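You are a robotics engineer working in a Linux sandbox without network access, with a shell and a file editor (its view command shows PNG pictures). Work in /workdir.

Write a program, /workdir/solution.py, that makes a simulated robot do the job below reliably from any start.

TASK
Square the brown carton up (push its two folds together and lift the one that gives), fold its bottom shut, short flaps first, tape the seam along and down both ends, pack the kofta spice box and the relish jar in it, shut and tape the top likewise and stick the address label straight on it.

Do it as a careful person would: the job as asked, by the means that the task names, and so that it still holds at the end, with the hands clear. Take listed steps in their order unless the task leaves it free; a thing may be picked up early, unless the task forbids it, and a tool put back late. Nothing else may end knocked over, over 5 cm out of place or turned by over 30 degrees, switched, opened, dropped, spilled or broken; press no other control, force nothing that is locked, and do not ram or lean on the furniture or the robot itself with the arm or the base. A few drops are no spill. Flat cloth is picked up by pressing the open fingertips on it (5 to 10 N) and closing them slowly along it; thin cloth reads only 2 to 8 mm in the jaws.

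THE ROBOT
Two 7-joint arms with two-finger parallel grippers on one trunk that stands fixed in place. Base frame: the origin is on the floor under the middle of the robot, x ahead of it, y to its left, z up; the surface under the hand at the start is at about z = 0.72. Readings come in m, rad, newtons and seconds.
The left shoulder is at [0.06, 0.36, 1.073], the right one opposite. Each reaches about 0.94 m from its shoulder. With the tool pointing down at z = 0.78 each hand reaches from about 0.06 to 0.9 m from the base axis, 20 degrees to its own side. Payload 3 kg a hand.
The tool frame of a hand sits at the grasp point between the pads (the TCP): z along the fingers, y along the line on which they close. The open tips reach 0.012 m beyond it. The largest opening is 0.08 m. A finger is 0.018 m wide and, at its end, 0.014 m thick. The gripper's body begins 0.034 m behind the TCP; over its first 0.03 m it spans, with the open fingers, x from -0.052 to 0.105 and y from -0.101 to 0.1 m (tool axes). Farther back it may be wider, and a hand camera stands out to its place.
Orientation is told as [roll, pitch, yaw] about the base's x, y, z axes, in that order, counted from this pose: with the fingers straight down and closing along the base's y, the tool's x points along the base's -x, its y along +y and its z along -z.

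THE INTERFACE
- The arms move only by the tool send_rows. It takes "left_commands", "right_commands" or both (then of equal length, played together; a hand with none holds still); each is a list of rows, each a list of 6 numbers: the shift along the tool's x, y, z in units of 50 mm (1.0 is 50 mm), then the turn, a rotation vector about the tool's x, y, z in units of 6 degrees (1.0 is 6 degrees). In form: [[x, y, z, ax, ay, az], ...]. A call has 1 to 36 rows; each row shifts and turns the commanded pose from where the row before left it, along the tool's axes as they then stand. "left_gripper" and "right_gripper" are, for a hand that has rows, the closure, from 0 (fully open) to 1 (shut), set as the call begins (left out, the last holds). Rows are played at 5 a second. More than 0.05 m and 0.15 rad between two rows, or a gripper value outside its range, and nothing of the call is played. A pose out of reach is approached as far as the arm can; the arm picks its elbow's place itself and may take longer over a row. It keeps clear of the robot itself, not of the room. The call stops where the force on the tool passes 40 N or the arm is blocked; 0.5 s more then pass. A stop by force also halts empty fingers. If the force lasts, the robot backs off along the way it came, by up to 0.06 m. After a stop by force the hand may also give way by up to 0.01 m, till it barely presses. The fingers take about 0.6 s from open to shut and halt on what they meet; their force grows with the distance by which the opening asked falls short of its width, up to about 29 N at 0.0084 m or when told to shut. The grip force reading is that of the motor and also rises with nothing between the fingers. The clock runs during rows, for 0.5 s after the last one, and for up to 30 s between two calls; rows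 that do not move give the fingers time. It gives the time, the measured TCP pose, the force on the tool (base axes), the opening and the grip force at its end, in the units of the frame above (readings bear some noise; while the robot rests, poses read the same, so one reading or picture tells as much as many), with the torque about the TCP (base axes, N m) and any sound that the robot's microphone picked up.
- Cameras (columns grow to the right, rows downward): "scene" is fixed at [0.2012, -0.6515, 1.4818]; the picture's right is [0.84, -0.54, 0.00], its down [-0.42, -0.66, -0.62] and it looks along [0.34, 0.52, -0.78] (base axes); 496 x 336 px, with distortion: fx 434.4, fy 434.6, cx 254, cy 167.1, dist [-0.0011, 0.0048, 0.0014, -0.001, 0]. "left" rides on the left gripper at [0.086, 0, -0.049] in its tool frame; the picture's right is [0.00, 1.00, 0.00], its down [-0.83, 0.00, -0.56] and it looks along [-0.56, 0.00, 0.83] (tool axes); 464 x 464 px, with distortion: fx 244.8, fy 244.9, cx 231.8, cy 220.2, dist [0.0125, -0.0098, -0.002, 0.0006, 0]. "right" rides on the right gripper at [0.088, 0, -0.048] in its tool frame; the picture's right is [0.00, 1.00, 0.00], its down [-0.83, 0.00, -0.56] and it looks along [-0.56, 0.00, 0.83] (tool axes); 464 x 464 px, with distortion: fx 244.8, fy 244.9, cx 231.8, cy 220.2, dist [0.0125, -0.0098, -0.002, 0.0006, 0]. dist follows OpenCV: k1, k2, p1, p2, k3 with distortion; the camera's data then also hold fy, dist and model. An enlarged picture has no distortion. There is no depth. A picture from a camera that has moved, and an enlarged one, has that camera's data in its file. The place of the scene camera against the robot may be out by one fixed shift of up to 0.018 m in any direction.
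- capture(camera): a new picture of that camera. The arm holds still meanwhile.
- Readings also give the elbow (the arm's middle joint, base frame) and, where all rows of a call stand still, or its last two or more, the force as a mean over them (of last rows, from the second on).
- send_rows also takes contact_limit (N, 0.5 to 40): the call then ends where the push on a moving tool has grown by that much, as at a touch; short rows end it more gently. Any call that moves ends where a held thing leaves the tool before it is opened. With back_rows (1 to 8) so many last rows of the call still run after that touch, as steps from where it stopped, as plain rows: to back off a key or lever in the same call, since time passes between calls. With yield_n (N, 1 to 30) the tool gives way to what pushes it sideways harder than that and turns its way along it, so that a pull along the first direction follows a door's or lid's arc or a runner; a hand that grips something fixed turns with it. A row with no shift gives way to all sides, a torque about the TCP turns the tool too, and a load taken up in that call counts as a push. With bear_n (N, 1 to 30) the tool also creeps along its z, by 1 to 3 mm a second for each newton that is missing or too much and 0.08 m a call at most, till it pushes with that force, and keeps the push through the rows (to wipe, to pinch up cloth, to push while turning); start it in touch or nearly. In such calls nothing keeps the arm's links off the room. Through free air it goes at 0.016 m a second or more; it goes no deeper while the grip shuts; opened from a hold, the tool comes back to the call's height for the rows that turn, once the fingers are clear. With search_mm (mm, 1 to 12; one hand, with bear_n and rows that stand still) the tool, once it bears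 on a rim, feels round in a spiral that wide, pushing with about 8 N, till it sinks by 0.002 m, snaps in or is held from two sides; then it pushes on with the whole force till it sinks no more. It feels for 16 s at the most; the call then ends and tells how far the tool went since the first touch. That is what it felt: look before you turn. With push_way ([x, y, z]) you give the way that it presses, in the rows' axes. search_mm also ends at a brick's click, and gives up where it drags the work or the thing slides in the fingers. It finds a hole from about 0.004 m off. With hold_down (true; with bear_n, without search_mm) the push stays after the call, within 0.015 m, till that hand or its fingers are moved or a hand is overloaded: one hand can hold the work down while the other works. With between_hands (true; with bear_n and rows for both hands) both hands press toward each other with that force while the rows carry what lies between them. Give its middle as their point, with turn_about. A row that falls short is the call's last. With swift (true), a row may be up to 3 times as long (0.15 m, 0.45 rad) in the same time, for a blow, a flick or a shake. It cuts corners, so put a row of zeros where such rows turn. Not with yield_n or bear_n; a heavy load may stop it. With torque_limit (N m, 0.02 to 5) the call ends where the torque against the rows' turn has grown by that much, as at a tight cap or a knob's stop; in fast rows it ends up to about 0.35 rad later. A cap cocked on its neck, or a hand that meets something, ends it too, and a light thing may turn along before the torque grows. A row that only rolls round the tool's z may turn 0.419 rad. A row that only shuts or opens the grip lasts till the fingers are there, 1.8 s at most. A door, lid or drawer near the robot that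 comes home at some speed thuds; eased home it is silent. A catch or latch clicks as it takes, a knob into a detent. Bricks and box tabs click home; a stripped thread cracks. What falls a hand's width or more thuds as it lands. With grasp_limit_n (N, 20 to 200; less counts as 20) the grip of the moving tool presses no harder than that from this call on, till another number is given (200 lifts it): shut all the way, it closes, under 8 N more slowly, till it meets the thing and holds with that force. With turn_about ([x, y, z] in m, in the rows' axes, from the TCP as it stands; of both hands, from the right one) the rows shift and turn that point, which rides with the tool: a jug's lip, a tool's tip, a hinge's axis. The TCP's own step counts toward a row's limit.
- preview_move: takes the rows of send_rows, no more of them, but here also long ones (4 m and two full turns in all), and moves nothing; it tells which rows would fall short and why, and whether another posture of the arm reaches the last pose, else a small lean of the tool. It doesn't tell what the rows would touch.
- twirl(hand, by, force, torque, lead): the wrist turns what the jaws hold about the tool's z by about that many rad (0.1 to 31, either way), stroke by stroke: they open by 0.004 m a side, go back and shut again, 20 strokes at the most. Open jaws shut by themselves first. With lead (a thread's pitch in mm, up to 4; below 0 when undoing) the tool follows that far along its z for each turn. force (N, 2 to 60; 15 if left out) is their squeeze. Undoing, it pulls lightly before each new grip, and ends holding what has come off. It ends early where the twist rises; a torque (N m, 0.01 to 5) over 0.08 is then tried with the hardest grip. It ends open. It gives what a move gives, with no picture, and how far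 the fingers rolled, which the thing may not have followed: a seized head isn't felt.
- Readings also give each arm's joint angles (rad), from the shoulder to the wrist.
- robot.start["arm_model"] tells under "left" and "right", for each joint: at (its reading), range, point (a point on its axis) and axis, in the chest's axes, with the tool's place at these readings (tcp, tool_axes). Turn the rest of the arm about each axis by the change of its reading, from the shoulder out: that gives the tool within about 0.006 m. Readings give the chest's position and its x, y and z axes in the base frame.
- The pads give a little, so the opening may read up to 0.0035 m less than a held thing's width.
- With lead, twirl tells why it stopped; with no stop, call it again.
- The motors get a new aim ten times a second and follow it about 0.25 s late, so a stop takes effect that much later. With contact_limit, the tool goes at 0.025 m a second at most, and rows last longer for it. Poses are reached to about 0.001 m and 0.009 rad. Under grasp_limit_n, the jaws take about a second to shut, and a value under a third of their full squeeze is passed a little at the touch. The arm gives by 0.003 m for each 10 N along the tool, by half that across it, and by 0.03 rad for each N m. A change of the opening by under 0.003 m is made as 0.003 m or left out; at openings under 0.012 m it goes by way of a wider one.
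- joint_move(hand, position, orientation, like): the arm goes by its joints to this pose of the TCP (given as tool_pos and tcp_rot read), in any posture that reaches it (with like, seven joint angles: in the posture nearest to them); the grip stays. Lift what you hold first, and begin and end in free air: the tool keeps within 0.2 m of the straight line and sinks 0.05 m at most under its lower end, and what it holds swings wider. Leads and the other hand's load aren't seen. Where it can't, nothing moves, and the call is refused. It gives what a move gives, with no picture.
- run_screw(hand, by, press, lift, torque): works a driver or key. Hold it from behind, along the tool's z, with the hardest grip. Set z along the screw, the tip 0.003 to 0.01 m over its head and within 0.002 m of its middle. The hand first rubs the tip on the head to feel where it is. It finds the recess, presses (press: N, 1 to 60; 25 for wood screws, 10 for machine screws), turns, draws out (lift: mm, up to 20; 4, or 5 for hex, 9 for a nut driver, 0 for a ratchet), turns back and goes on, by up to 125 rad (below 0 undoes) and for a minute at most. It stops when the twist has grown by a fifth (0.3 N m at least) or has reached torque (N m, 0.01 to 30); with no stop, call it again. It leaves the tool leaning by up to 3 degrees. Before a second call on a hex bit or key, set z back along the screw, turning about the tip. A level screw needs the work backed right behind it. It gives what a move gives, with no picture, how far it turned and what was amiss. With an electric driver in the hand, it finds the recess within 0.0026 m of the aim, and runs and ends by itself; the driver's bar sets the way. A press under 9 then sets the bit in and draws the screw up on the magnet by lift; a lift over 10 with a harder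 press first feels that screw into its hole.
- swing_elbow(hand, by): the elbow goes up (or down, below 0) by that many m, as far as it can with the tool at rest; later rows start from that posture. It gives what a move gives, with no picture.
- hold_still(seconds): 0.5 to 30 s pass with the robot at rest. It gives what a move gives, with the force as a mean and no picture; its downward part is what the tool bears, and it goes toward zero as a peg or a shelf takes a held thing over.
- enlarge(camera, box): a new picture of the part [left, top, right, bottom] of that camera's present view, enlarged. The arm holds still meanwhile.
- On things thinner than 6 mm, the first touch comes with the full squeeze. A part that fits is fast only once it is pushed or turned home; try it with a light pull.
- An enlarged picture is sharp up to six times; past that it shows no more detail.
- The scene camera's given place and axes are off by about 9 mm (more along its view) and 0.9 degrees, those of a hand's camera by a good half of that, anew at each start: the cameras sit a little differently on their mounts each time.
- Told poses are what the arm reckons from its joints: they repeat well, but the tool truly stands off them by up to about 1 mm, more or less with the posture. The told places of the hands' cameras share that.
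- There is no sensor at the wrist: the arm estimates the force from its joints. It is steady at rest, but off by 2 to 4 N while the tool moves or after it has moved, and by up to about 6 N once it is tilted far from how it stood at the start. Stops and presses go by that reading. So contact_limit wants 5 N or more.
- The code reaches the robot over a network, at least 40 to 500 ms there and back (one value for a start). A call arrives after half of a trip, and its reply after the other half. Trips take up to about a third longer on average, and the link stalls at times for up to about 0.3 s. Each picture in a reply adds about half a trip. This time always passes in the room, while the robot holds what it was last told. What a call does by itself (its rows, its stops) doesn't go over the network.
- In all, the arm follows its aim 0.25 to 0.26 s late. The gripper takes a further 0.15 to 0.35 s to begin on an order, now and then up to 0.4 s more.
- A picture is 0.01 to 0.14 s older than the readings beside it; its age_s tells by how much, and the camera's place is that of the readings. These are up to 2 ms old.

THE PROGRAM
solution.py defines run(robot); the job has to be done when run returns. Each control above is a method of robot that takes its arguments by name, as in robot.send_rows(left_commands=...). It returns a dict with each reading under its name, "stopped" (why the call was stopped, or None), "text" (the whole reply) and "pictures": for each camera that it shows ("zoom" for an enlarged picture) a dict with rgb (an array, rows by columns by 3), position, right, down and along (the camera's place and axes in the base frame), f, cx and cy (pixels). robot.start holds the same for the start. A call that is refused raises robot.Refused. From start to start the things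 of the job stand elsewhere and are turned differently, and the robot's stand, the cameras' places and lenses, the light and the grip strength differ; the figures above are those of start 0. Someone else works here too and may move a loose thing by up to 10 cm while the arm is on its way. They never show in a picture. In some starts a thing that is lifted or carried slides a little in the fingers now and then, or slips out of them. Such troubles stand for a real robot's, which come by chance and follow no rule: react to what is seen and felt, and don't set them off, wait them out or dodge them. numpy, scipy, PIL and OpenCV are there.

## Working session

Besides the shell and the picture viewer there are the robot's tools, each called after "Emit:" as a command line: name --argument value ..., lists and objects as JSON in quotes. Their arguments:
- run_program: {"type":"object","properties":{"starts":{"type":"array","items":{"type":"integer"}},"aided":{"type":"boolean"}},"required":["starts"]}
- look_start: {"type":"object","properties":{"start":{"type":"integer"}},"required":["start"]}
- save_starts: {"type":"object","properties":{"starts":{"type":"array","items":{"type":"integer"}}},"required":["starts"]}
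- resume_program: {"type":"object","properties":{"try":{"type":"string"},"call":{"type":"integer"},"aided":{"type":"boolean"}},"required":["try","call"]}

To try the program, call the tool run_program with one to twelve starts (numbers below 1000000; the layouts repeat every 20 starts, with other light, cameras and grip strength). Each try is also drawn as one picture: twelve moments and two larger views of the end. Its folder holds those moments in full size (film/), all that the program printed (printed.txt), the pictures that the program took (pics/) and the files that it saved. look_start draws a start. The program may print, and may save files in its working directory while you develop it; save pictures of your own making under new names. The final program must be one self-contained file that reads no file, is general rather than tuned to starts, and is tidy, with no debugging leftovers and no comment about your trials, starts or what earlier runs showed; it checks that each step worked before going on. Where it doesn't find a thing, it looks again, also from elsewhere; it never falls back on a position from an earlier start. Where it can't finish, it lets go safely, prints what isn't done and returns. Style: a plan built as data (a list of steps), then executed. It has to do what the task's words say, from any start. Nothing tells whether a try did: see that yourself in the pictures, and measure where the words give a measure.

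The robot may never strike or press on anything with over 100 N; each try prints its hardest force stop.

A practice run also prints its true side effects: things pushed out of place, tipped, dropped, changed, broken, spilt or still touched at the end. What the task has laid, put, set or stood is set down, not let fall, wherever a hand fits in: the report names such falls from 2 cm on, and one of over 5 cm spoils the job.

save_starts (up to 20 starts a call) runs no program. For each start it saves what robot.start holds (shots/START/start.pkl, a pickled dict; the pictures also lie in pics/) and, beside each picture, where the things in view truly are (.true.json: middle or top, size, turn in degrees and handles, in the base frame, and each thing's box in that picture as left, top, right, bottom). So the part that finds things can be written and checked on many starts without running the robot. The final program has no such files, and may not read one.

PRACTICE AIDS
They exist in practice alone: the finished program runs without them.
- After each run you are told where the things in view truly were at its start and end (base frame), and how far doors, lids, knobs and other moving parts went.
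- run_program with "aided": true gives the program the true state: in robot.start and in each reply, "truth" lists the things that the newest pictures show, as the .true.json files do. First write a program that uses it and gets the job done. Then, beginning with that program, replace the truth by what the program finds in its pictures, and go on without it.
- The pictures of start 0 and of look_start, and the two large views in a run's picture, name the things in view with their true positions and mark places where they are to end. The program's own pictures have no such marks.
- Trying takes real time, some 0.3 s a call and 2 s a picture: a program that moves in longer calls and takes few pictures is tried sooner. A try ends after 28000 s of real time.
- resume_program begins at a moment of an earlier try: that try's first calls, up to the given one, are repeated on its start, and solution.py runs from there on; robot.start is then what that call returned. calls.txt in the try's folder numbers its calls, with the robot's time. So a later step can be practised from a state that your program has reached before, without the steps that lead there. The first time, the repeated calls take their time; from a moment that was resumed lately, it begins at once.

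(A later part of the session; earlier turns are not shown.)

Emit:
run_program --starts '[270,271,272,273,274,275,276,277,278,279]'

```text
start 270: the program ran to its end; ended at 911 s after 412 calls; force stops 0; side effects: none; picture: runs/134_start270/film.png
truly, at the start (base frame, m): brown carton middle [0.6, -0.225, 0.722], turned -90.0 degrees; kofta spice box middle [0.516, 0.037, 0.74], turned -58.0 degrees; brown carton inside top [0.555, -0.225, 0.798], turned -90.0 degrees; relish jar middle [0.597, 0.071, 0.752], turned 86.0 degrees; address label middle [0.695, 0.03, 0.795], turned -90.0 degrees; brown carton back bottom flap middle [0.511, -0.375, 0.731], turned to 0.0 degrees (shut 90.0, open 0.0); brown carton back wall middle [0.6, -0.375, 0.731], turned to 178.0 degrees (shut 90.0, open 0.0); brown carton right bottom flap middle [0.515, -0.41, 0.724], turned to -0.0 degrees (shut 90.0, open 0.0); brown carton front bottom flap middle [0.511, -0.225, 0.722], turned to 0.0 degrees (shut 90.0, open 0.0); brown carton left bottom flap middle [0.515, -0.19, 0.728], turned to 0.0 degrees (shut 90.0, open 0.0); brown carton right wall middle [0.6, -0.41, 0.724], turned to 2.0 degrees (shut 90.0, open 0.0); brown carton left wall middle [0.6, -0.19, 0.728], turned to 2.0 degrees (shut 90.0, open 0.0); brown carton back top flap middle [0.689, -0.375, 0.731], turned to 0.0 degrees (shut 90.0, open 0.0); brown carton front top flap middle [0.689, -0.225, 0.722], turned to 0.0 degrees (shut 90.0, open 0.0); brown carton left top flap middle [0.685, -0.19, 0.728], turned to 0.0 degrees (shut 90.0, open 0.0); label feeder middle [0.721, 0.03, 0.757], turned -90.0 degrees
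truly, at the end (base frame, m): brown carton middle [0.522, -0.093, 0.773], turned 20.0 degrees; address label middle [0.526, -0.137, 0.825], turned -70.0 degrees; brown carton front top flap middle [0.535, -0.129, 0.823], turned to 90.2 degrees (shut 90.0, open 0.0); brown carton back top flap middle [0.564, -0.2, 0.823], turned to 90.0 degrees (shut 90.0, open 0.0); brown carton left top flap middle [0.48, -0.189, 0.819], turned to 89.9 degrees (shut 90.0, open 0.0); brown carton back wall middle [0.577, -0.236, 0.772], turned to 91.5 degrees (shut 90.0, open 0.0); brown carton left wall middle [0.444, -0.203, 0.772], turned to 88.5 degrees (shut 90.0, open 0.0); brown carton right top flap middle [0.619, -0.14, 0.819], turned to 89.9 degrees (shut 90.0, open 0.0); brown carton right wall middle [0.655, -0.126, 0.772], turned to 88.5 degrees (shut 90.0, open 0.0); label feeder middle [0.721, 0.03, 0.757], turned -90.0 degrees; red tape gun middle [0.558, -0.657, 0.749], turned 11.0 degrees
truly, parts that move: brown carton back bottom flap turns from 90 (shut) to 0 (open) degrees: 0 at the start, -16.5 to 90.3 on the way, 89.9 at the end; brown carton back wall turns from 90 (shut) to 0 (open) degrees: 178 at the start, 45 to 178 on the way, 91.5 at the end; brown carton right bottom flap turns from 90 (shut) to 0 (open) degrees: -0 at the start, -0 to 112 on the way, 89.7 at the end; brown carton front bottom flap turns from 90 (shut) to 0 (open) degrees: 0 at the start, -2.4 to 90.3 on the way, 90 at the end; brown carton left bottom flap turns from 90 (shut) to 0 (open) degrees: 0 at the start, 0 to 110.2 on the way, 89.7 at the end; brown carton right wall turns from 90 (shut) to 0 (open) degrees: 2 at the start, 2 to 135 on the way, 88.5 at the end; brown carton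 left wall turns from 90 (shut) to 0 (open) degrees: 2 at the start, 2 to 135 on the way, 88.5 at the end; brown carton back top flap turns from 90 (shut) to 0 (open) degrees: 0 at the start, -98.9 to 90.5 on the way, 90 at the end
Trouble on trying to make room: stopped in row 5 (left hand): the held thing left the tool; the commanded pose is now the measured one
The carton is packed, taped and labelled.

start 271: the program ran to its end; ended at 962 s after 401 calls; force stops 0; side effects: none; picture: runs/134_start271/film.png
truly, at the start (base frame, m): brown carton middle [0.405, -0.066, 0.722], turned -103.0 degrees; kofta spice box middle [0.323, 0.306, 0.74], turned 113.0 degrees; brown carton inside top [0.361, -0.056, 0.798], turned -103.0 degrees; relish jar middle [0.445, 0.141, 0.752], turned 89.0 degrees; address label middle [0.568, 0.108, 0.795], turned -96.0 degrees; brown carton back top flap middle [0.456, -0.233, 0.731], turned to 0.0 degrees (shut 90.0, open 0.0); brown carton front top flap middle [0.491, -0.087, 0.722], turned to 0.0 degrees (shut 90.0, open 0.0); brown carton back wall middle [0.37, -0.212, 0.731], turned to 178.0 degrees (shut 90.0, open 0.0); brown carton left top flap middle [0.495, -0.052, 0.728], turned to 0.0 degrees (shut 90.0, open 0.0); brown carton left wall middle [0.413, -0.032, 0.728], turned to 2.0 degrees (shut 90.0, open 0.0); leaflet middle [0.761, -0.238, 0.853], turned -94.0 degrees; brown carton back bottom flap middle [0.283, -0.191, 0.731], turned to 0.0 degrees (shut 90.0, open 0.0); brown carton front bottom flap middle [0.318, -0.046, 0.722], turned to 0.0 degrees (shut 90.0, open 0.0); brown carton left bottom flap middle [0.33, -0.012, 0.728], turned to 0.0 degrees (shut 90.0, open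 0.0); label feeder middle [0.594, 0.106, 0.757], turned -96.0 degrees; red tape gun middle [0.452, -0.475, 0.749], turned 31.0 degrees
truly, at the end (base frame, m): brown carton middle [0.477, -0.106, 0.773], turned 22.0 degrees; address label middle [0.481, -0.15, 0.825], turned -68.0 degrees; brown carton front top flap middle [0.491, -0.142, 0.823], turned to 90.2 degrees (shut 90.0, open 0.0); brown carton back top flap middle [0.522, -0.212, 0.823], turned to 90.0 degrees (shut 90.0, open 0.0); brown carton left top flap middle [0.438, -0.204, 0.819], turned to 89.9 degrees (shut 90.0, open 0.0); brown carton back wall middle [0.537, -0.248, 0.772], turned to 91.2 degrees (shut 90.0, open 0.0); brown carton left wall middle [0.403, -0.219, 0.772], turned to 88.8 degrees (shut 90.0, open 0.0); brown carton right top flap middle [0.575, -0.15, 0.819], turned to 89.9 degrees (shut 90.0, open 0.0); red tape gun middle [0.445, -0.471, 0.749], turned 31.0 degrees; brown carton right wall middle [0.61, -0.135, 0.772], turned to 88.8 degrees (shut 90.0, open 0.0); leaflet middle [0.761, -0.238, 0.853], turned -94.0 degrees; label feeder middle [0.594, 0.106, 0.757], turned -96.0 degrees
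truly, parts that move: brown carton back top flap turns from 90 (shut) to 0 (open) degrees: 0 at the start, -99 to 90.3 on the way, 90 at the end; brown carton front top flap turns from 90 (shut) to 0 (open) degrees: 0 at the start, -98.8 to 90.3 on the way, 90.2 at the end; brown carton back wall turns from 90 (shut) to 0 (open) degrees: 178 at the start, 45 to 178 on the way, 91.2 at the end; brown carton left top flap turns from 90 (shut) to 0 (open) degrees: 0 at the start, -1.4 to 120.6 on the way, 89.9 at the end; brown carton left wall turns from 90 (shut) to 0 (open) degrees: 2 at the start, 2 to 135 on the way, 88.8 at the end; brown carton back bottom flap turns from 90 (shut) to 0 (open) degrees: 0 at the start, -38.2 to 90.3 on the way, 89.9 at the end; brown carton front bottom flap turns from 90 (shut) to 0 (open) degrees: 0 at the start, -2.4 to 90.3 on the way, 89.9 at the end; brown carton left bottom flap turns from 90 (shut) to 0 (open) degrees: 0 at the start, 0 to 111.6 on the way, 89.7 at the end
The carton is packed, taped and labelled.

start 272: the program ran to its end; ended at 1029 s after 394 calls; force stops 0; side effects: none; picture: runs/134_start272/film.png
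truly, at the start (base frame, m): kofta spice box middle [0.523, 0.051, 0.74], turned -19.0 degrees; brown carton inside top [0.506, -0.238, 0.798], turned -95.0 degrees; relish jar middle [0.74, -0.098, 0.752], turned -22.0 degrees; address label middle [0.738, 0.025, 0.795], turned -68.0 degrees; brown carton back wall middle [0.538, -0.391, 0.731], turned to 178.0 degrees (shut 90.0, open 0.0); brown carton back top flap middle [0.627, -0.398, 0.731], turned to 0.0 degrees (shut 90.0, open 0.0); brown carton right wall middle [0.535, -0.426, 0.724], turned to 2.0 degrees (shut 90.0, open 0.0); brown carton back bottom flap middle [0.45, -0.384, 0.731], turned to 0.0 degrees (shut 90.0, open 0.0); brown carton right bottom flap middle [0.451, -0.419, 0.724], turned to -0.0 degrees (shut 90.0, open 0.0); brown carton left wall middle [0.553, -0.207, 0.728], turned to 2.0 degrees (shut 90.0, open 0.0); brown carton front top flap middle [0.639, -0.249, 0.722], turned to 0.0 degrees (shut 90.0, open 0.0); brown carton front bottom flap middle [0.462, -0.234, 0.722], turned to 0.0 degrees (shut 90.0, open 0.0); brown carton left top flap middle [0.638, -0.214, 0.728], turned to 0.0 degrees (shut 90.0, open 0.0); brown carton left bottom flap middle [0.469, -0.199, 0.728], turned to 0.0 degrees (shut 90.0, open 0.0)
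truly, at the end (base frame, m): brown carton middle [0.555, -0.119, 0.773], turned 14.0 degrees; address label middle [0.554, -0.16, 0.825], turned -75.0 degrees; brown carton front top flap middle [0.564, -0.156, 0.823], turned to 90.1 degrees (shut 90.0, open 0.0); brown carton back top flap middle [0.586, -0.23, 0.823], turned to 89.9 degrees (shut 90.0, open 0.0); brown carton left top flap middle [0.503, -0.21, 0.819], turned to 89.8 degrees (shut 90.0, open 0.0); brown carton back wall middle [0.595, -0.267, 0.772], turned to 91.4 degrees (shut 90.0, open 0.0); brown carton right top flap middle [0.647, -0.176, 0.819], turned to 89.8 degrees (shut 90.0, open 0.0); brown carton left wall middle [0.466, -0.22, 0.772], turned to 88.6 degrees (shut 90.0, open 0.0); brown carton right wall middle [0.684, -0.166, 0.772], turned to 88.6 degrees (shut 90.0, open 0.0); label feeder middle [0.763, 0.034, 0.757], turned -68.0 degrees
truly, parts that move: brown carton back wall turns from 90 (shut) to 0 (open) degrees: 178 at the start, 45 to 178 on the way, 91.4 at the end; brown carton back top flap turns from 90 (shut) to 0 (open) degrees: 0 at the start, -99.2 to 90.6 on the way, 89.9 at the end; brown carton right wall turns from 90 (shut) to 0 (open) degrees: 2 at the start, 2 to 135 on the way, 88.6 at the end; brown carton back bottom flap turns from 90 (shut) to 0 (open) degrees: 0 at the start, -22.1 to 90.5 on the way, 89.9 at the end; brown carton right bottom flap turns from 90 (shut) to 0 (open) degrees: -0 at the start, -0 to 111.5 on the way, 89.7 at the end; brown carton left wall turns from 90 (shut) to 0 (open) degrees: 2 at the start, 2 to 135 on the way, 88.6 at the end; brown carton front top flap turns from 90 (shut) to 0 (open) degrees: 0 at the start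, -98.9 to 90.3 on the way, 90.1 at the end; brown carton front bottom flap turns from 90 (shut) to 0 (open) degrees: 0 at the start, -3.2 to 90.3 on the way, 89.9 at the end
The carton is packed, taped and labelled.

start 273: the program ran to its end; ended at 900 s after 379 calls; force stops 0; side effects: none; picture: runs/134_start273/film.png
truly, at the start (base frame, m): kofta spice box middle [0.466, 0.274, 0.74], turned -163.0 degrees; brown carton inside top [0.454, -0.09, 0.798], turned -65.0 degrees; relish jar middle [0.373, 0.12, 0.752], turned -113.0 degrees; address label middle [0.587, 0.148, 0.795], turned -69.0 degrees; brown carton back wall middle [0.558, -0.207, 0.731], turned to 178.0 degrees (shut 90.0, open 0.0); brown carton back bottom flap middle [0.477, -0.244, 0.731], turned to 0.0 degrees (shut 90.0, open 0.0); brown carton back top flap middle [0.638, -0.169, 0.731], turned to 0.0 degrees (shut 90.0, open 0.0); brown carton right bottom flap middle [0.496, -0.275, 0.724], turned to -0.0 degrees (shut 90.0, open 0.0); label feeder middle [0.611, 0.158, 0.757], turned -69.0 degrees; brown carton left wall middle [0.48, -0.039, 0.728], turned to 2.0 degrees (shut 90.0, open 0.0); brown carton front bottom flap middle [0.414, -0.109, 0.722], turned to 0.0 degrees (shut 90.0, open 0.0); brown carton front top flap middle [0.575, -0.033, 0.722], turned to 0.0 degrees (shut 90.0, open 0.0); brown carton left bottom flap middle [0.403, -0.075, 0.728], turned to 0.0 degrees (shut 90.0, open 0.0); brown carton left top flap middle [0.556, -0.003, 0.728], turned to 0.0 degrees (shut 90.0, open 0.0); leaflet middle [0.845, -0.209, 0.853], turned -88.0 degrees; red tape gun middle [0.542, -0.51, 0.749], turned 13.0 degrees
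truly, at the end (base frame, m): brown carton middle [0.462, -0.095, 0.772], turned 25.0 degrees; address label middle [0.469, -0.138, 0.825], turned -65.0 degrees; brown carton front top flap middle [0.478, -0.13, 0.823], turned to 90.2 degrees (shut 90.0, open 0.0); brown carton left top flap middle [0.428, -0.194, 0.819], turned to 89.9 degrees (shut 90.0, open 0.0); brown carton back top flap middle [0.513, -0.199, 0.823], turned to 90.0 degrees (shut 90.0, open 0.0); brown carton back wall middle [0.529, -0.234, 0.772], turned to 91.1 degrees (shut 90.0, open 0.0); brown carton left wall middle [0.394, -0.211, 0.772], turned to 88.9 degrees (shut 90.0, open 0.0); brown carton right top flap middle [0.563, -0.134, 0.819], turned to 89.9 degrees (shut 90.0, open 0.0); red tape gun middle [0.539, -0.507, 0.749], turned 14.0 degrees; brown carton right wall middle [0.597, -0.118, 0.772], turned to 88.9 degrees (shut 90.0, open 0.0); label feeder middle [0.611, 0.158, 0.757], turned -69.0 degrees
truly, parts that move: brown carton back wall turns from 90 (shut) to 0 (open) degrees: 178 at the start, 45 to 178 on the way, 91.1 at the end; brown carton back bottom flap turns from 90 (shut) to 0 (open) degrees: 0 at the start, -18.7 to 90.4 on the way, 90 at the end; brown carton back top flap turns from 90 (shut) to 0 (open) degrees: 0 at the start, -100.1 to 90.6 on the way, 90 at the end; brown carton right bottom flap turns from 90 (shut) to 0 (open) degrees: -0 at the start, -0 to 116.3 on the way, 89.7 at the end; brown carton left wall turns from 90 (shut) to 0 (open) degrees: 2 at the start, 2 to 135 on the way, 88.9 at the end; brown carton front bottom flap turns from 90 (shut) to 0 (open) degrees: 0 at the start, -2.4 to 90.3 on the way, 90 at the end; brown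 carton front top flap turns from 90 (shut) to 0 (open) degrees: 0 at the start, -99.1 to 90.3 on the way, 90.2 at the end; brown carton left bottom flap turns from 90 (shut) to 0 (open) degrees: 0 at the start, 0 to 111.3 on the way, 89.7 at the end
The carton is packed, taped and labelled.

start 274: the program ran to its end; ended at 933 s after 395 calls; force stops 0; side effects: none; picture: runs/134_start274/film.png
truly, at the start (base frame, m): brown carton middle [0.612, -0.225, 0.722], turned -87.0 degrees; kofta spice box middle [0.494, 0.128, 0.74], turned -80.0 degrees; brown carton inside top [0.568, -0.227, 0.798], turned -87.0 degrees; relish jar middle [0.45, -0.075, 0.752], turned 142.0 degrees; address label middle [0.708, 0.02, 0.795], turned -109.0 degrees; brown carton back bottom flap middle [0.531, -0.379, 0.731], turned to 0.0 degrees (shut 90.0, open 0.0); brown carton back wall middle [0.62, -0.374, 0.731], turned to 178.0 degrees (shut 90.0, open 0.0); label feeder middle [0.732, 0.012, 0.757], turned -109.0 degrees; brown carton back top flap middle [0.709, -0.37, 0.731], turned to 0.0 degrees (shut 90.0, open 0.0); brown carton front bottom flap middle [0.524, -0.229, 0.722], turned to 0.0 degrees (shut 90.0, open 0.0); brown carton left bottom flap middle [0.526, -0.194, 0.728], turned to 0.0 degrees (shut 90.0, open 0.0); brown carton left wall middle [0.61, -0.19, 0.728], turned to 2.0 degrees (shut 90.0, open 0.0); leaflet middle [0.869, -0.417, 0.853], turned -89.0 degrees; brown carton front top flap middle [0.701, -0.22, 0.722], turned to 0.0 degrees (shut 90.0, open 0.0); brown carton left top flap middle [0.695, -0.185, 0.728], turned to 0.0 degrees (shut 90.0, open 0.0); red tape gun middle [0.566, -0.701, 0.749], turned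 -4.0 degrees
truly, at the end (base frame, m): brown carton middle [0.497, -0.089, 0.773], turned 20.0 degrees; address label middle [0.501, -0.133, 0.825], turned -70.0 degrees; brown carton front top flap middle [0.51, -0.125, 0.823], turned to 90.2 degrees (shut 90.0, open 0.0); brown carton back top flap middle [0.54, -0.197, 0.823], turned to 90.0 degrees (shut 90.0, open 0.0); brown carton left top flap middle [0.455, -0.185, 0.819], turned to 89.9 degrees (shut 90.0, open 0.0); brown carton back wall middle [0.553, -0.232, 0.772], turned to 91.3 degrees (shut 90.0, open 0.0); brown carton left wall middle [0.42, -0.199, 0.772], turned to 88.7 degrees (shut 90.0, open 0.0); brown carton right top flap middle [0.594, -0.136, 0.819], turned to 89.9 degrees (shut 90.0, open 0.0); brown carton right wall middle [0.63, -0.123, 0.772], turned to 88.7 degrees (shut 90.0, open 0.0); label feeder middle [0.733, 0.011, 0.757], turned -109.0 degrees
truly, parts that move: brown carton back bottom flap turns from 90 (shut) to 0 (open) degrees: 0 at the start, -15.7 to 90.3 on the way, 89.9 at the end; brown carton back wall turns from 90 (shut) to 0 (open) degrees: 178 at the start, 45 to 178 on the way, 91.3 at the end; brown carton back top flap turns from 90 (shut) to 0 (open) degrees: 0 at the start, -99.8 to 90.3 on the way, 90 at the end; brown carton front bottom flap turns from 90 (shut) to 0 (open) degrees: 0 at the start, -2.4 to 90.3 on the way, 90 at the end; brown carton left bottom flap turns from 90 (shut) to 0 (open) degrees: 0 at the start, 0 to 111.5 on the way, 89.7 at the end; brown carton left wall turns from 90 (shut) to 0 (open) degrees: 2 at the start, 2 to 135 on the way, 88.7 at the end; brown carton front top flap turns from 90 (shut) to 0 (open)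 degrees: 0 at the start, -98.9 to 90.3 on the way, 90.2 at the end; brown carton left top flap turns from 90 (shut) to 0 (open) degrees: 0 at the start, 0 to 119.1 on the way, 89.9 at the end
The carton is packed, taped and labelled.

start 275: the program ran to its end; ended at 402 s after 170 calls; force stops 0; side effects: none; picture: runs/134_start275/film.png
truly, at the start (base frame, m): brown carton middle [0.576, -0.168, 0.722], turned -93.0 degrees; kofta spice box middle [0.606, 0.058, 0.74], turned -25.0 degrees; brown carton inside top [0.531, -0.166, 0.798], turned -93.0 degrees; relish jar middle [0.47, -0.024, 0.752], turned -12.0 degrees; address label middle [0.758, 0.026, 0.795], turned -94.0 degrees; brown carton back bottom flap middle [0.479, -0.313, 0.731], turned to 0.0 degrees (shut 90.0, open 0.0); brown carton right bottom flap middle [0.481, -0.348, 0.724], turned to -0.0 degrees (shut 90.0, open 0.0); brown carton back wall middle [0.568, -0.318, 0.731], turned to 178.0 degrees (shut 90.0, open 0.0); brown carton right wall middle [0.566, -0.353, 0.724], turned to 2.0 degrees (shut 90.0, open 0.0); brown carton front bottom flap middle [0.487, -0.163, 0.722], turned to 0.0 degrees (shut 90.0, open 0.0); brown carton back top flap middle [0.656, -0.323, 0.731], turned to 0.0 degrees (shut 90.0, open 0.0); brown carton right top flap middle [0.651, -0.357, 0.724], turned to -0.0 degrees (shut 90.0, open 0.0); brown carton left bottom flap middle [0.493, -0.128, 0.728], turned to 0.0 degrees (shut 90.0, open 0.0); brown carton left wall middle [0.578, -0.133, 0.728], turned to 2.0 degrees (shut 90.0, open 0.0); brown carton front top flap middle [0.664, -0.173, 0.722], turned to 0.0 degrees (shut 90.0, open 0.0); brown carton left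 top flap middle [0.662, -0.138, 0.728], turned to 0.0 degrees (shut 90.0, open 0.0)
truly, at the end (base frame, m): brown carton middle [0.546, -0.071, 0.846], turned -164.0 degrees; kofta spice box middle [0.672, 0.149, 0.74], turned 0.0 degrees; relish jar middle [0.581, 0.236, 0.752], turned -12.0 degrees; address label middle [0.758, 0.026, 0.795], turned -94.0 degrees; brown carton back bottom flap middle [0.573, -0.191, 0.92], turned to 52.5 degrees (shut 90.0, open 0.0); brown carton front bottom flap middle [0.554, -0.099, 0.922], turned to 48.8 degrees (shut 90.0, open 0.0); brown carton right bottom flap middle [0.493, -0.167, 0.894], turned to 88.7 degrees (shut 90.0, open 0.0); brown carton back wall middle [0.581, -0.22, 0.846], turned to 92.5 degrees (shut 90.0, open 0.0); brown carton right wall middle [0.456, -0.176, 0.846], turned to 87.5 degrees (shut 90.0, open 0.0)
truly, parts that move: brown carton back bottom flap turns from 90 (shut) to 0 (open) degrees: 0 at the start, -13.8 to 90.3 on the way, 52.5 at the end; brown carton right bottom flap turns from 90 (shut) to 0 (open) degrees: -0 at the start, -0 to 115.5 on the way, 88.7 at the end; brown carton back wall turns from 90 (shut) to 0 (open) degrees: 178 at the start, 45 to 178 on the way, 92.5 at the end; brown carton right wall turns from 90 (shut) to 0 (open) degrees: 2 at the start, 2 to 135 on the way, 87.5 at the end; brown carton front bottom flap turns from 90 (shut) to 0 (open) degrees: 0 at the start, -2.4 to 88.7 on the way, 48.8 at the end; brown carton back top flap turns from 90 (shut) to 0 (open) degrees: 0 at the start, 0 to 4.1 on the way, 1.2 at the end; brown carton right top flap turns from 90 (shut) to 0 (open) degrees: -0 at the start, -0 to -0 on the way, -0 at the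 end; brown carton left bottom flap turns from 90 (shut) to 0 (open) degrees: 0 at the start, 0 to 112.3 on the way, 88.6 at the end
Trouble on trying to tape the bottom: stopped in row 5 (right hand): the held thing left the tool; the commanded pose is now the measured one
Stopped, as the gun is nowhere to be seen. Not done: tape the bottom; turn it upright; spread the top open; pack the spice box; pack the relish jar; fold the top's far short flap; fold the top's near short flap; raise the top's long flaps; fold the top's long flaps; tape the top; make room for labelling; peel the label off; lay the label on the lid; press the label on

start 276: the program ran to its end; ended at 1058 s after 456 calls; force stops 0; side effects: none; picture: runs/134_start276/film.png
truly, at the start (base frame, m): brown carton middle [0.588, -0.107, 0.722], turned -78.0 degrees; kofta spice box middle [0.59, 0.289, 0.74], turned -69.0 degrees; brown carton inside top [0.544, -0.116, 0.798], turned -78.0 degrees; relish jar middle [0.594, 0.116, 0.752], turned -63.0 degrees; address label middle [0.805, 0.134, 0.795], turned -84.0 degrees; brown carton back wall middle [0.618, -0.254, 0.731], turned to 178.0 degrees (shut 90.0, open 0.0); brown carton back bottom flap middle [0.531, -0.272, 0.731], turned to 0.0 degrees (shut 90.0, open 0.0); brown carton back top flap middle [0.705, -0.236, 0.731], turned to 0.0 degrees (shut 90.0, open 0.0); brown carton front bottom flap middle [0.501, -0.125, 0.722], turned to 0.0 degrees (shut 90.0, open 0.0); brown carton left wall middle [0.581, -0.073, 0.728], turned to 2.0 degrees (shut 90.0, open 0.0); brown carton left bottom flap middle [0.497, -0.09, 0.728], turned to 0.0 degrees (shut 90.0, open 0.0); brown carton front top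 flap middle [0.675, -0.09, 0.722], turned to 0.0 degrees (shut 90.0, open 0.0); brown carton left top flap middle [0.664, -0.056, 0.728], turned to 0.0 degrees (shut 90.0, open 0.0); red tape gun middle [0.703, -0.489, 0.749], turned 34.0 degrees
truly, at the end (base frame, m): brown carton middle [0.553, -0.075, 0.773], turned 15.0 degrees; address label middle [0.552, -0.117, 0.825], turned -75.0 degrees; brown carton front top flap middle [0.562, -0.111, 0.823], turned to 90.2 degrees (shut 90.0, open 0.0); brown carton back top flap middle [0.586, -0.185, 0.823], turned to 90.0 degrees (shut 90.0, open 0.0); brown carton left top flap middle [0.503, -0.166, 0.819], turned to 89.9 degrees (shut 90.0, open 0.0); brown carton back wall middle [0.595, -0.222, 0.772], turned to 91.7 degrees (shut 90.0, open 0.0); brown carton left wall middle [0.466, -0.177, 0.772], turned to 88.3 degrees (shut 90.0, open 0.0); brown carton right top flap middle [0.646, -0.131, 0.819], turned to 89.9 degrees (shut 90.0, open 0.0); brown carton right wall middle [0.682, -0.12, 0.772], turned to 88.3 degrees (shut 90.0, open 0.0); red tape gun middle [0.704, -0.49, 0.749], turned 36.0 degrees
truly, parts that move: brown carton back wall turns from 90 (shut) to 0 (open) degrees: 178 at the start, 45 to 178 on the way, 91.7 at the end; brown carton back bottom flap turns from 90 (shut) to 0 (open) degrees: 0 at the start, -19 to 90.4 on the way, 89.9 at the end; brown carton back top flap turns from 90 (shut) to 0 (open) degrees: 0 at the start, -99 to 90.6 on the way, 90 at the end; brown carton front bottom flap turns from 90 (shut) to 0 (open) degrees: 0 at the start, -2.4 to 90.3 on the way, 90 at the end; brown carton left wall turns from 90 (shut) to 0 (open) degrees: 2 at the start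, 2 to 135 on the way, 88.3 at the end; brown carton left bottom flap turns from 90 (shut) to 0 (open) degrees: 0 at the start, 0 to 114.2 on the way, 89.7 at the end; brown carton front top flap turns from 90 (shut) to 0 (open) degrees: 0 at the start, -99.8 to 90.3 on the way, 90.2 at the end; brown carton left top flap turns from 90 (shut) to 0 (open) degrees: 0 at the start, 0 to 119.9 on the way, 89.9 at the end
Trouble on trying to make room: the jar is not where it was
Trouble on trying to make room: stopped in row 4 (left hand): the held thing left the tool; the commanded pose is now the measured one
Trouble on trying to tape the bottom: stopped in row 7 (right hand): the held thing left the tool; the commanded pose is now the measured one
The carton is packed, taped and labelled.

start 277: the program ran to its end; ended at 918 s after 396 calls; force stops 0; side effects: none; picture: runs/134_start277/film.png
truly, at the start (base frame, m): brown carton middle [0.514, -0.127, 0.722], turned -87.0 degrees; kofta spice box middle [0.6, 0.2, 0.74], turned -64.0 degrees; brown carton inside top [0.47, -0.13, 0.798], turned -87.0 degrees; relish jar middle [0.393, 0.045, 0.752], turned -58.0 degrees; address label middle [0.594, 0.065, 0.795], turned -88.0 degrees; brown carton back top flap middle [0.61, -0.273, 0.731], turned to 0.0 degrees (shut 90.0, open 0.0); brown carton right top flap middle [0.608, -0.308, 0.724], turned to -0.0 degrees (shut 90.0, open 0.0); brown carton back wall middle [0.521, -0.277, 0.731], turned to 178.0 degrees (shut 90.0, open 0.0); brown carton right wall middle [0.523, -0.312, 0.724], turned to 2.0 degrees (shut 90.0, open 0.0); leaflet middle [0.8, -0.184, 0.853], turned -88.0 degrees; brown carton back bottom flap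 middle [0.433, -0.281, 0.731], turned to 0.0 degrees (shut 90.0, open 0.0); red tape gun middle [0.492, -0.5, 0.749], turned 10.0 degrees; brown carton right bottom flap middle [0.438, -0.316, 0.724], turned to -0.0 degrees (shut 90.0, open 0.0); brown carton front top flap middle [0.603, -0.123, 0.722], turned to 0.0 degrees (shut 90.0, open 0.0); brown carton left top flap middle [0.597, -0.088, 0.728], turned to 0.0 degrees (shut 90.0, open 0.0); brown carton left wall middle [0.512, -0.092, 0.728], turned to 2.0 degrees (shut 90.0, open 0.0)
truly, at the end (base frame, m): brown carton middle [0.496, -0.112, 0.773], turned 24.0 degrees; address label middle [0.506, -0.154, 0.825], turned -65.0 degrees; brown carton front top flap middle [0.512, -0.147, 0.823], turned to 90.2 degrees (shut 90.0, open 0.0); brown carton left top flap middle [0.462, -0.212, 0.819], turned to 89.9 degrees (shut 90.0, open 0.0); brown carton back top flap middle [0.546, -0.216, 0.823], turned to 90.0 degrees (shut 90.0, open 0.0); brown carton back wall middle [0.562, -0.251, 0.772], turned to 91.1 degrees (shut 90.0, open 0.0); brown carton left wall middle [0.427, -0.228, 0.772], turned to 88.9 degrees (shut 90.0, open 0.0); brown carton right top flap middle [0.596, -0.152, 0.819], turned to 89.9 degrees (shut 90.0, open 0.0); red tape gun middle [0.492, -0.494, 0.749], turned 11.0 degrees; brown carton right wall middle [0.631, -0.136, 0.772], turned to 88.9 degrees (shut 90.0, open 0.0); label feeder middle [0.62, 0.066, 0.757], turned -88.0 degrees; leaflet middle [0.8, -0.184, 0.853], turned -88.0 degrees
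truly, parts that move: brown carton back top flap turns from 90 (shut) to 0 (open) degrees: 0 at the start, -99.1 to 90.3 on the way, 90 at the end; brown carton right top flap turns from 90 (shut) to 0 (open) degrees: -0 at the start, -0 to 121.2 on the way, 89.9 at the end; brown carton back wall turns from 90 (shut) to 0 (open) degrees: 178 at the start, 45 to 178 on the way, 91.1 at the end; brown carton right wall turns from 90 (shut) to 0 (open) degrees: 2 at the start, 2 to 135 on the way, 88.9 at the end; brown carton back bottom flap turns from 90 (shut) to 0 (open) degrees: 0 at the start, -12.9 to 90.5 on the way, 89.9 at the end; brown carton right bottom flap turns from 90 (shut) to 0 (open) degrees: -0 at the start, -0 to 117.3 on the way, 89.7 at the end; brown carton front top flap turns from 90 (shut) to 0 (open) degrees: 0 at the start, -98.9 to 90.3 on the way, 90.2 at the end; brown carton left top flap turns from 90 (shut) to 0 (open) degrees: 0 at the start, 0 to 121.8 on the way, 89.9 at the end
The carton is packed, taped and labelled.

start 278: the program ran to its end; ended at 1034 s after 425 calls; force stops 0; side effects: none; picture: runs/134_start278/film.png
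truly, at the start (base frame, m): brown carton middle [0.717, -0.161, 0.722], turned -90.0 degrees; kofta spice box middle [0.486, 0.114, 0.74], turned 127.0 degrees; brown carton inside top [0.672, -0.161, 0.798], turned -90.0 degrees; relish jar middle [0.521, -0.003, 0.752], turned -79.0 degrees; address label middle [0.659, 0.115, 0.795], turned -70.0 degrees; label feeder middle [0.683, 0.124, 0.757], turned -70.0 degrees; brown carton back bottom flap middle [0.627, -0.31, 0.731], turned to 0.0 degrees (shut 90.0, open 0.0); brown carton front bottom flap middle [0.628, -0.161, 0.722], turned to 0.0 degrees (shut 90.0, open 0.0); brown carton left bottom flap middle [0.632, -0.125, 0.728], turned to 0.0 degrees (shut 90.0, open 0.0); brown carton right bottom flap middle [0.631, -0.346, 0.724], turned to -0.0 degrees (shut 90.0, open 0.0); brown carton back wall middle [0.716, -0.311, 0.731], turned to 178.0 degrees (shut 90.0, open 0.0); brown carton left wall middle [0.717, -0.126, 0.728], turned to 2.0 degrees (shut 90.0, open 0.0); brown carton right wall middle [0.716, -0.346, 0.724], turned to 2.0 degrees (shut 90.0, open 0.0)
truly, at the end (base frame, m): brown carton middle [0.522, -0.083, 0.773], turned 18.0 degrees; address label middle [0.525, -0.128, 0.825], turned -71.0 degrees; brown carton back top flap middle [0.56, -0.192, 0.823], turned to 90.0 degrees (shut 90.0, open 0.0); brown carton front top flap middle [0.534, -0.12, 0.823], turned to 90.2 degrees (shut 90.0, open 0.0); brown carton left top flap middle [0.477, -0.179, 0.819], turned to 89.8 degrees (shut 90.0, open 0.0); brown carton back wall middle [0.572, -0.229, 0.772], turned to 90.8 degrees (shut 90.0, open 0.0); brown carton left wall middle [0.441, -0.191, 0.772], turned to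 89.2 degrees (shut 90.0, open 0.0); brown carton right top flap middle [0.617, -0.133, 0.819], turned to 89.8 degrees (shut 90.0, open 0.0); brown carton right wall middle [0.654, -0.121, 0.772], turned to 89.2 degrees (shut 90.0, open 0.0); red tape gun middle [0.589, -0.571, 0.749], turned 34.0 degrees; label feeder middle [0.683, 0.124, 0.757], turned -70.0 degrees
truly, parts that move: brown carton back bottom flap turns from 90 (shut) to 0 (open) degrees: 0 at the start, -18.5 to 90.5 on the way, 89.9 at the end; brown carton front bottom flap turns from 90 (shut) to 0 (open) degrees: 0 at the start, -2.3 to 90.1 on the way, 90 at the end; brown carton left bottom flap turns from 90 (shut) to 0 (open) degrees: 0 at the start, 0 to 110.6 on the way, 89.7 at the end; brown carton right bottom flap turns from 90 (shut) to 0 (open) degrees: -0 at the start, -0 to 111.3 on the way, 89.7 at the end; brown carton back wall turns from 90 (shut) to 0 (open) degrees: 178 at the start, 45 to 178 on the way, 90.8 at the end; brown carton left wall turns from 90 (shut) to 0 (open) degrees: 2 at the start, 2 to 135 on the way, 89.2 at the end; brown carton right wall turns from 90 (shut) to 0 (open) degrees: 2 at the start, 2 to 135 on the way, 89.2 at the end; brown carton back top flap turns from 90 (shut) to 0 (open) degrees: 0 at the start, -99.3 to 90.3 on the way, 90 at the end
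Trouble on trying to make room: the jar is not where it was
The carton is packed, taped and labelled.

start 279: the program ran to its end; ended at 915 s after 396 calls; force stops 0; side effects: none; picture: runs/134_start279/film.png
truly, at the start (base frame, m): brown carton middle [0.569, -0.23, 0.722], turned -103.0 degrees; kofta spice box middle [0.466, 0.147, 0.74], turned -28.0 degrees; brown carton inside top [0.526, -0.22, 0.798], turned -103.0 degrees; relish jar middle [0.437, -0.008, 0.752], turned -149.0 degrees; address label middle [0.642, 0.093, 0.795], turned -83.0 degrees; brown carton back bottom flap middle [0.449, -0.356, 0.731], turned to 0.0 degrees (shut 90.0, open 0.0); brown carton back wall middle [0.535, -0.376, 0.731], turned to 178.0 degrees (shut 90.0, open 0.0); brown carton front bottom flap middle [0.483, -0.21, 0.722], turned to 0.0 degrees (shut 90.0, open 0.0); brown carton back top flap middle [0.622, -0.397, 0.731], turned to 0.0 degrees (shut 90.0, open 0.0); brown carton left bottom flap middle [0.495, -0.177, 0.728], turned to 0.0 degrees (shut 90.0, open 0.0); label feeder middle [0.668, 0.096, 0.757], turned -83.0 degrees; brown carton left wall middle [0.577, -0.196, 0.728], turned to 2.0 degrees (shut 90.0, open 0.0); brown carton front top flap middle [0.656, -0.251, 0.722], turned to 0.0 degrees (shut 90.0, open 0.0); brown carton left top flap middle [0.66, -0.215, 0.728], turned to 0.0 degrees (shut 90.0, open 0.0); red tape gun middle [0.577, -0.64, 0.749], turned -8.0 degrees
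truly, at the end (base frame, m): brown carton middle [0.493, -0.117, 0.772], turned 19.0 degrees; address label middle [0.494, -0.162, 0.825], turned -71.0 degrees; brown carton front top flap middle [0.505, -0.153, 0.823], turned to 90.2 degrees (shut 90.0, open 0.0); brown carton back top flap middle [0.533, -0.226, 0.823], turned to 90.1 degrees (shut 90.0, open 0.0); brown carton left top flap middle [0.449, -0.213, 0.819], turned to 89.9 degrees (shut 90.0, open 0.0); brown carton back wall middle [0.545, -0.262, 0.772], turned to 91.0 degrees (shut 90.0, open 0.0); brown carton left wall middle [0.413, -0.226, 0.772], turned to 89.0 degrees (shut 90.0, open 0.0); brown carton right top flap middle [0.589, -0.166, 0.819], turned to 89.9 degrees (shut 90.0, open 0.0); brown carton right wall middle [0.625, -0.153, 0.772], turned to 89.0 degrees (shut 90.0, open 0.0); label feeder middle [0.668, 0.096, 0.757], turned -83.0 degrees; red tape gun middle [0.577, -0.638, 0.749], turned -7.0 degrees
truly, parts that move: brown carton back bottom flap turns from 90 (shut) to 0 (open) degrees: 0 at the start, -18.2 to 90.3 on the way, 90 at the end; brown carton back wall turns from 90 (shut) to 0 (open) degrees: 178 at the start, 45 to 178 on the way, 91 at the end; brown carton front bottom flap turns from 90 (shut) to 0 (open) degrees: 0 at the start, -2.4 to 90.3 on the way, 90 at the end; brown carton back top flap turns from 90 (shut) to 0 (open) degrees: 0 at the start, -98.4 to 90.6 on the way, 90.1 at the end; brown carton left bottom flap turns from 90 (shut) to 0 (open) degrees: 0 at the start, 0 to 110.3 on the way, 89.7 at the end; brown carton left wall turns from 90 (shut) to 0 (open) degrees: 2 at the start, 2 to 135 on the way, 89 at the end; brown carton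 front top flap turns from 90 (shut) to 0 (open) degrees: 0 at the start, -99.2 to 90.4 on the way, 90.2 at the end; brown carton left top flap turns from 90 (shut) to 0 (open) degrees: 0 at the start, 0 to 116.8 on the way, 89.9 at the end
Trouble on trying to tape the top: stopped in row 11 (right hand): the held thing left the tool; the commanded pose is now the measured one
The carton is packed, taped and labelled.
```

View /workdir/runs/134_start275/film.png

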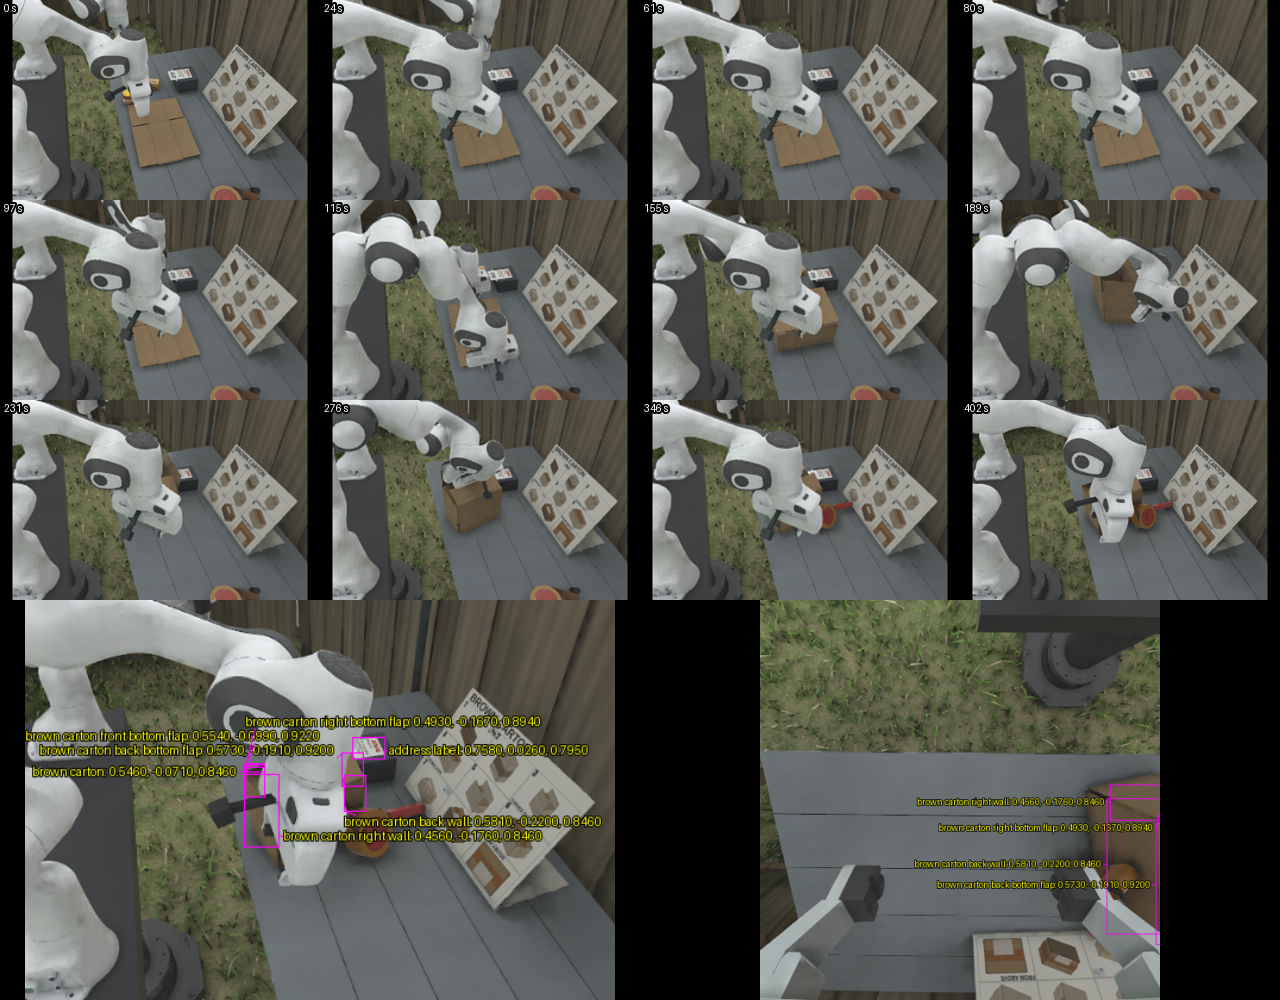

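```bash
cd /workdir/dev; tail -42 ../runs/134_start275/calls.txt | cut -c1-150 | head -30; ls ../runs/134_start275/pics | tail -20; python v9.py 134
```

```text
129 309.6 s send_rows
130 313.7 s send_rows
131 313.9 s capture
132 315.5 s send_rows
133 315.8 s capture
134 319.4 s send_rows
135 321.5 s send_rows
136 321.8 s capture
137 327.7 s send_rows
138 330.6 s send_rows
139 333.5 s send_rows
140 336.0 s send_rows
141 338.4 s send_rows
142 340.4 s send_rows
143 346.1 s send_rows
144 347.1 s joint_move
145 348.4 s joint_move
146 351.0 s send_rows
147 351.2 s capture
148 351.6 s capture
149 359.2 s send_rows
150 359.5 s capture
151 362.9 s send_rows
152 363.1 s capture
153 367.8 s send_rows
154 368.0 s capture
155 372.3 s send_rows
156 372.6 s capture
157 375.8 s send_rows
158 376.7 s joint_move
183_right.json
183_right.png
185_right.json
185_right.png
188_right.json
188_right.png
190_right.json
190_right.png
195_left.json
195_left.png
196_right.json
196_right.png
199_right.json
199_right.png
201_right.json
201_right.png
203_right.json
203_right.png
205_right.json
205_right.png
```

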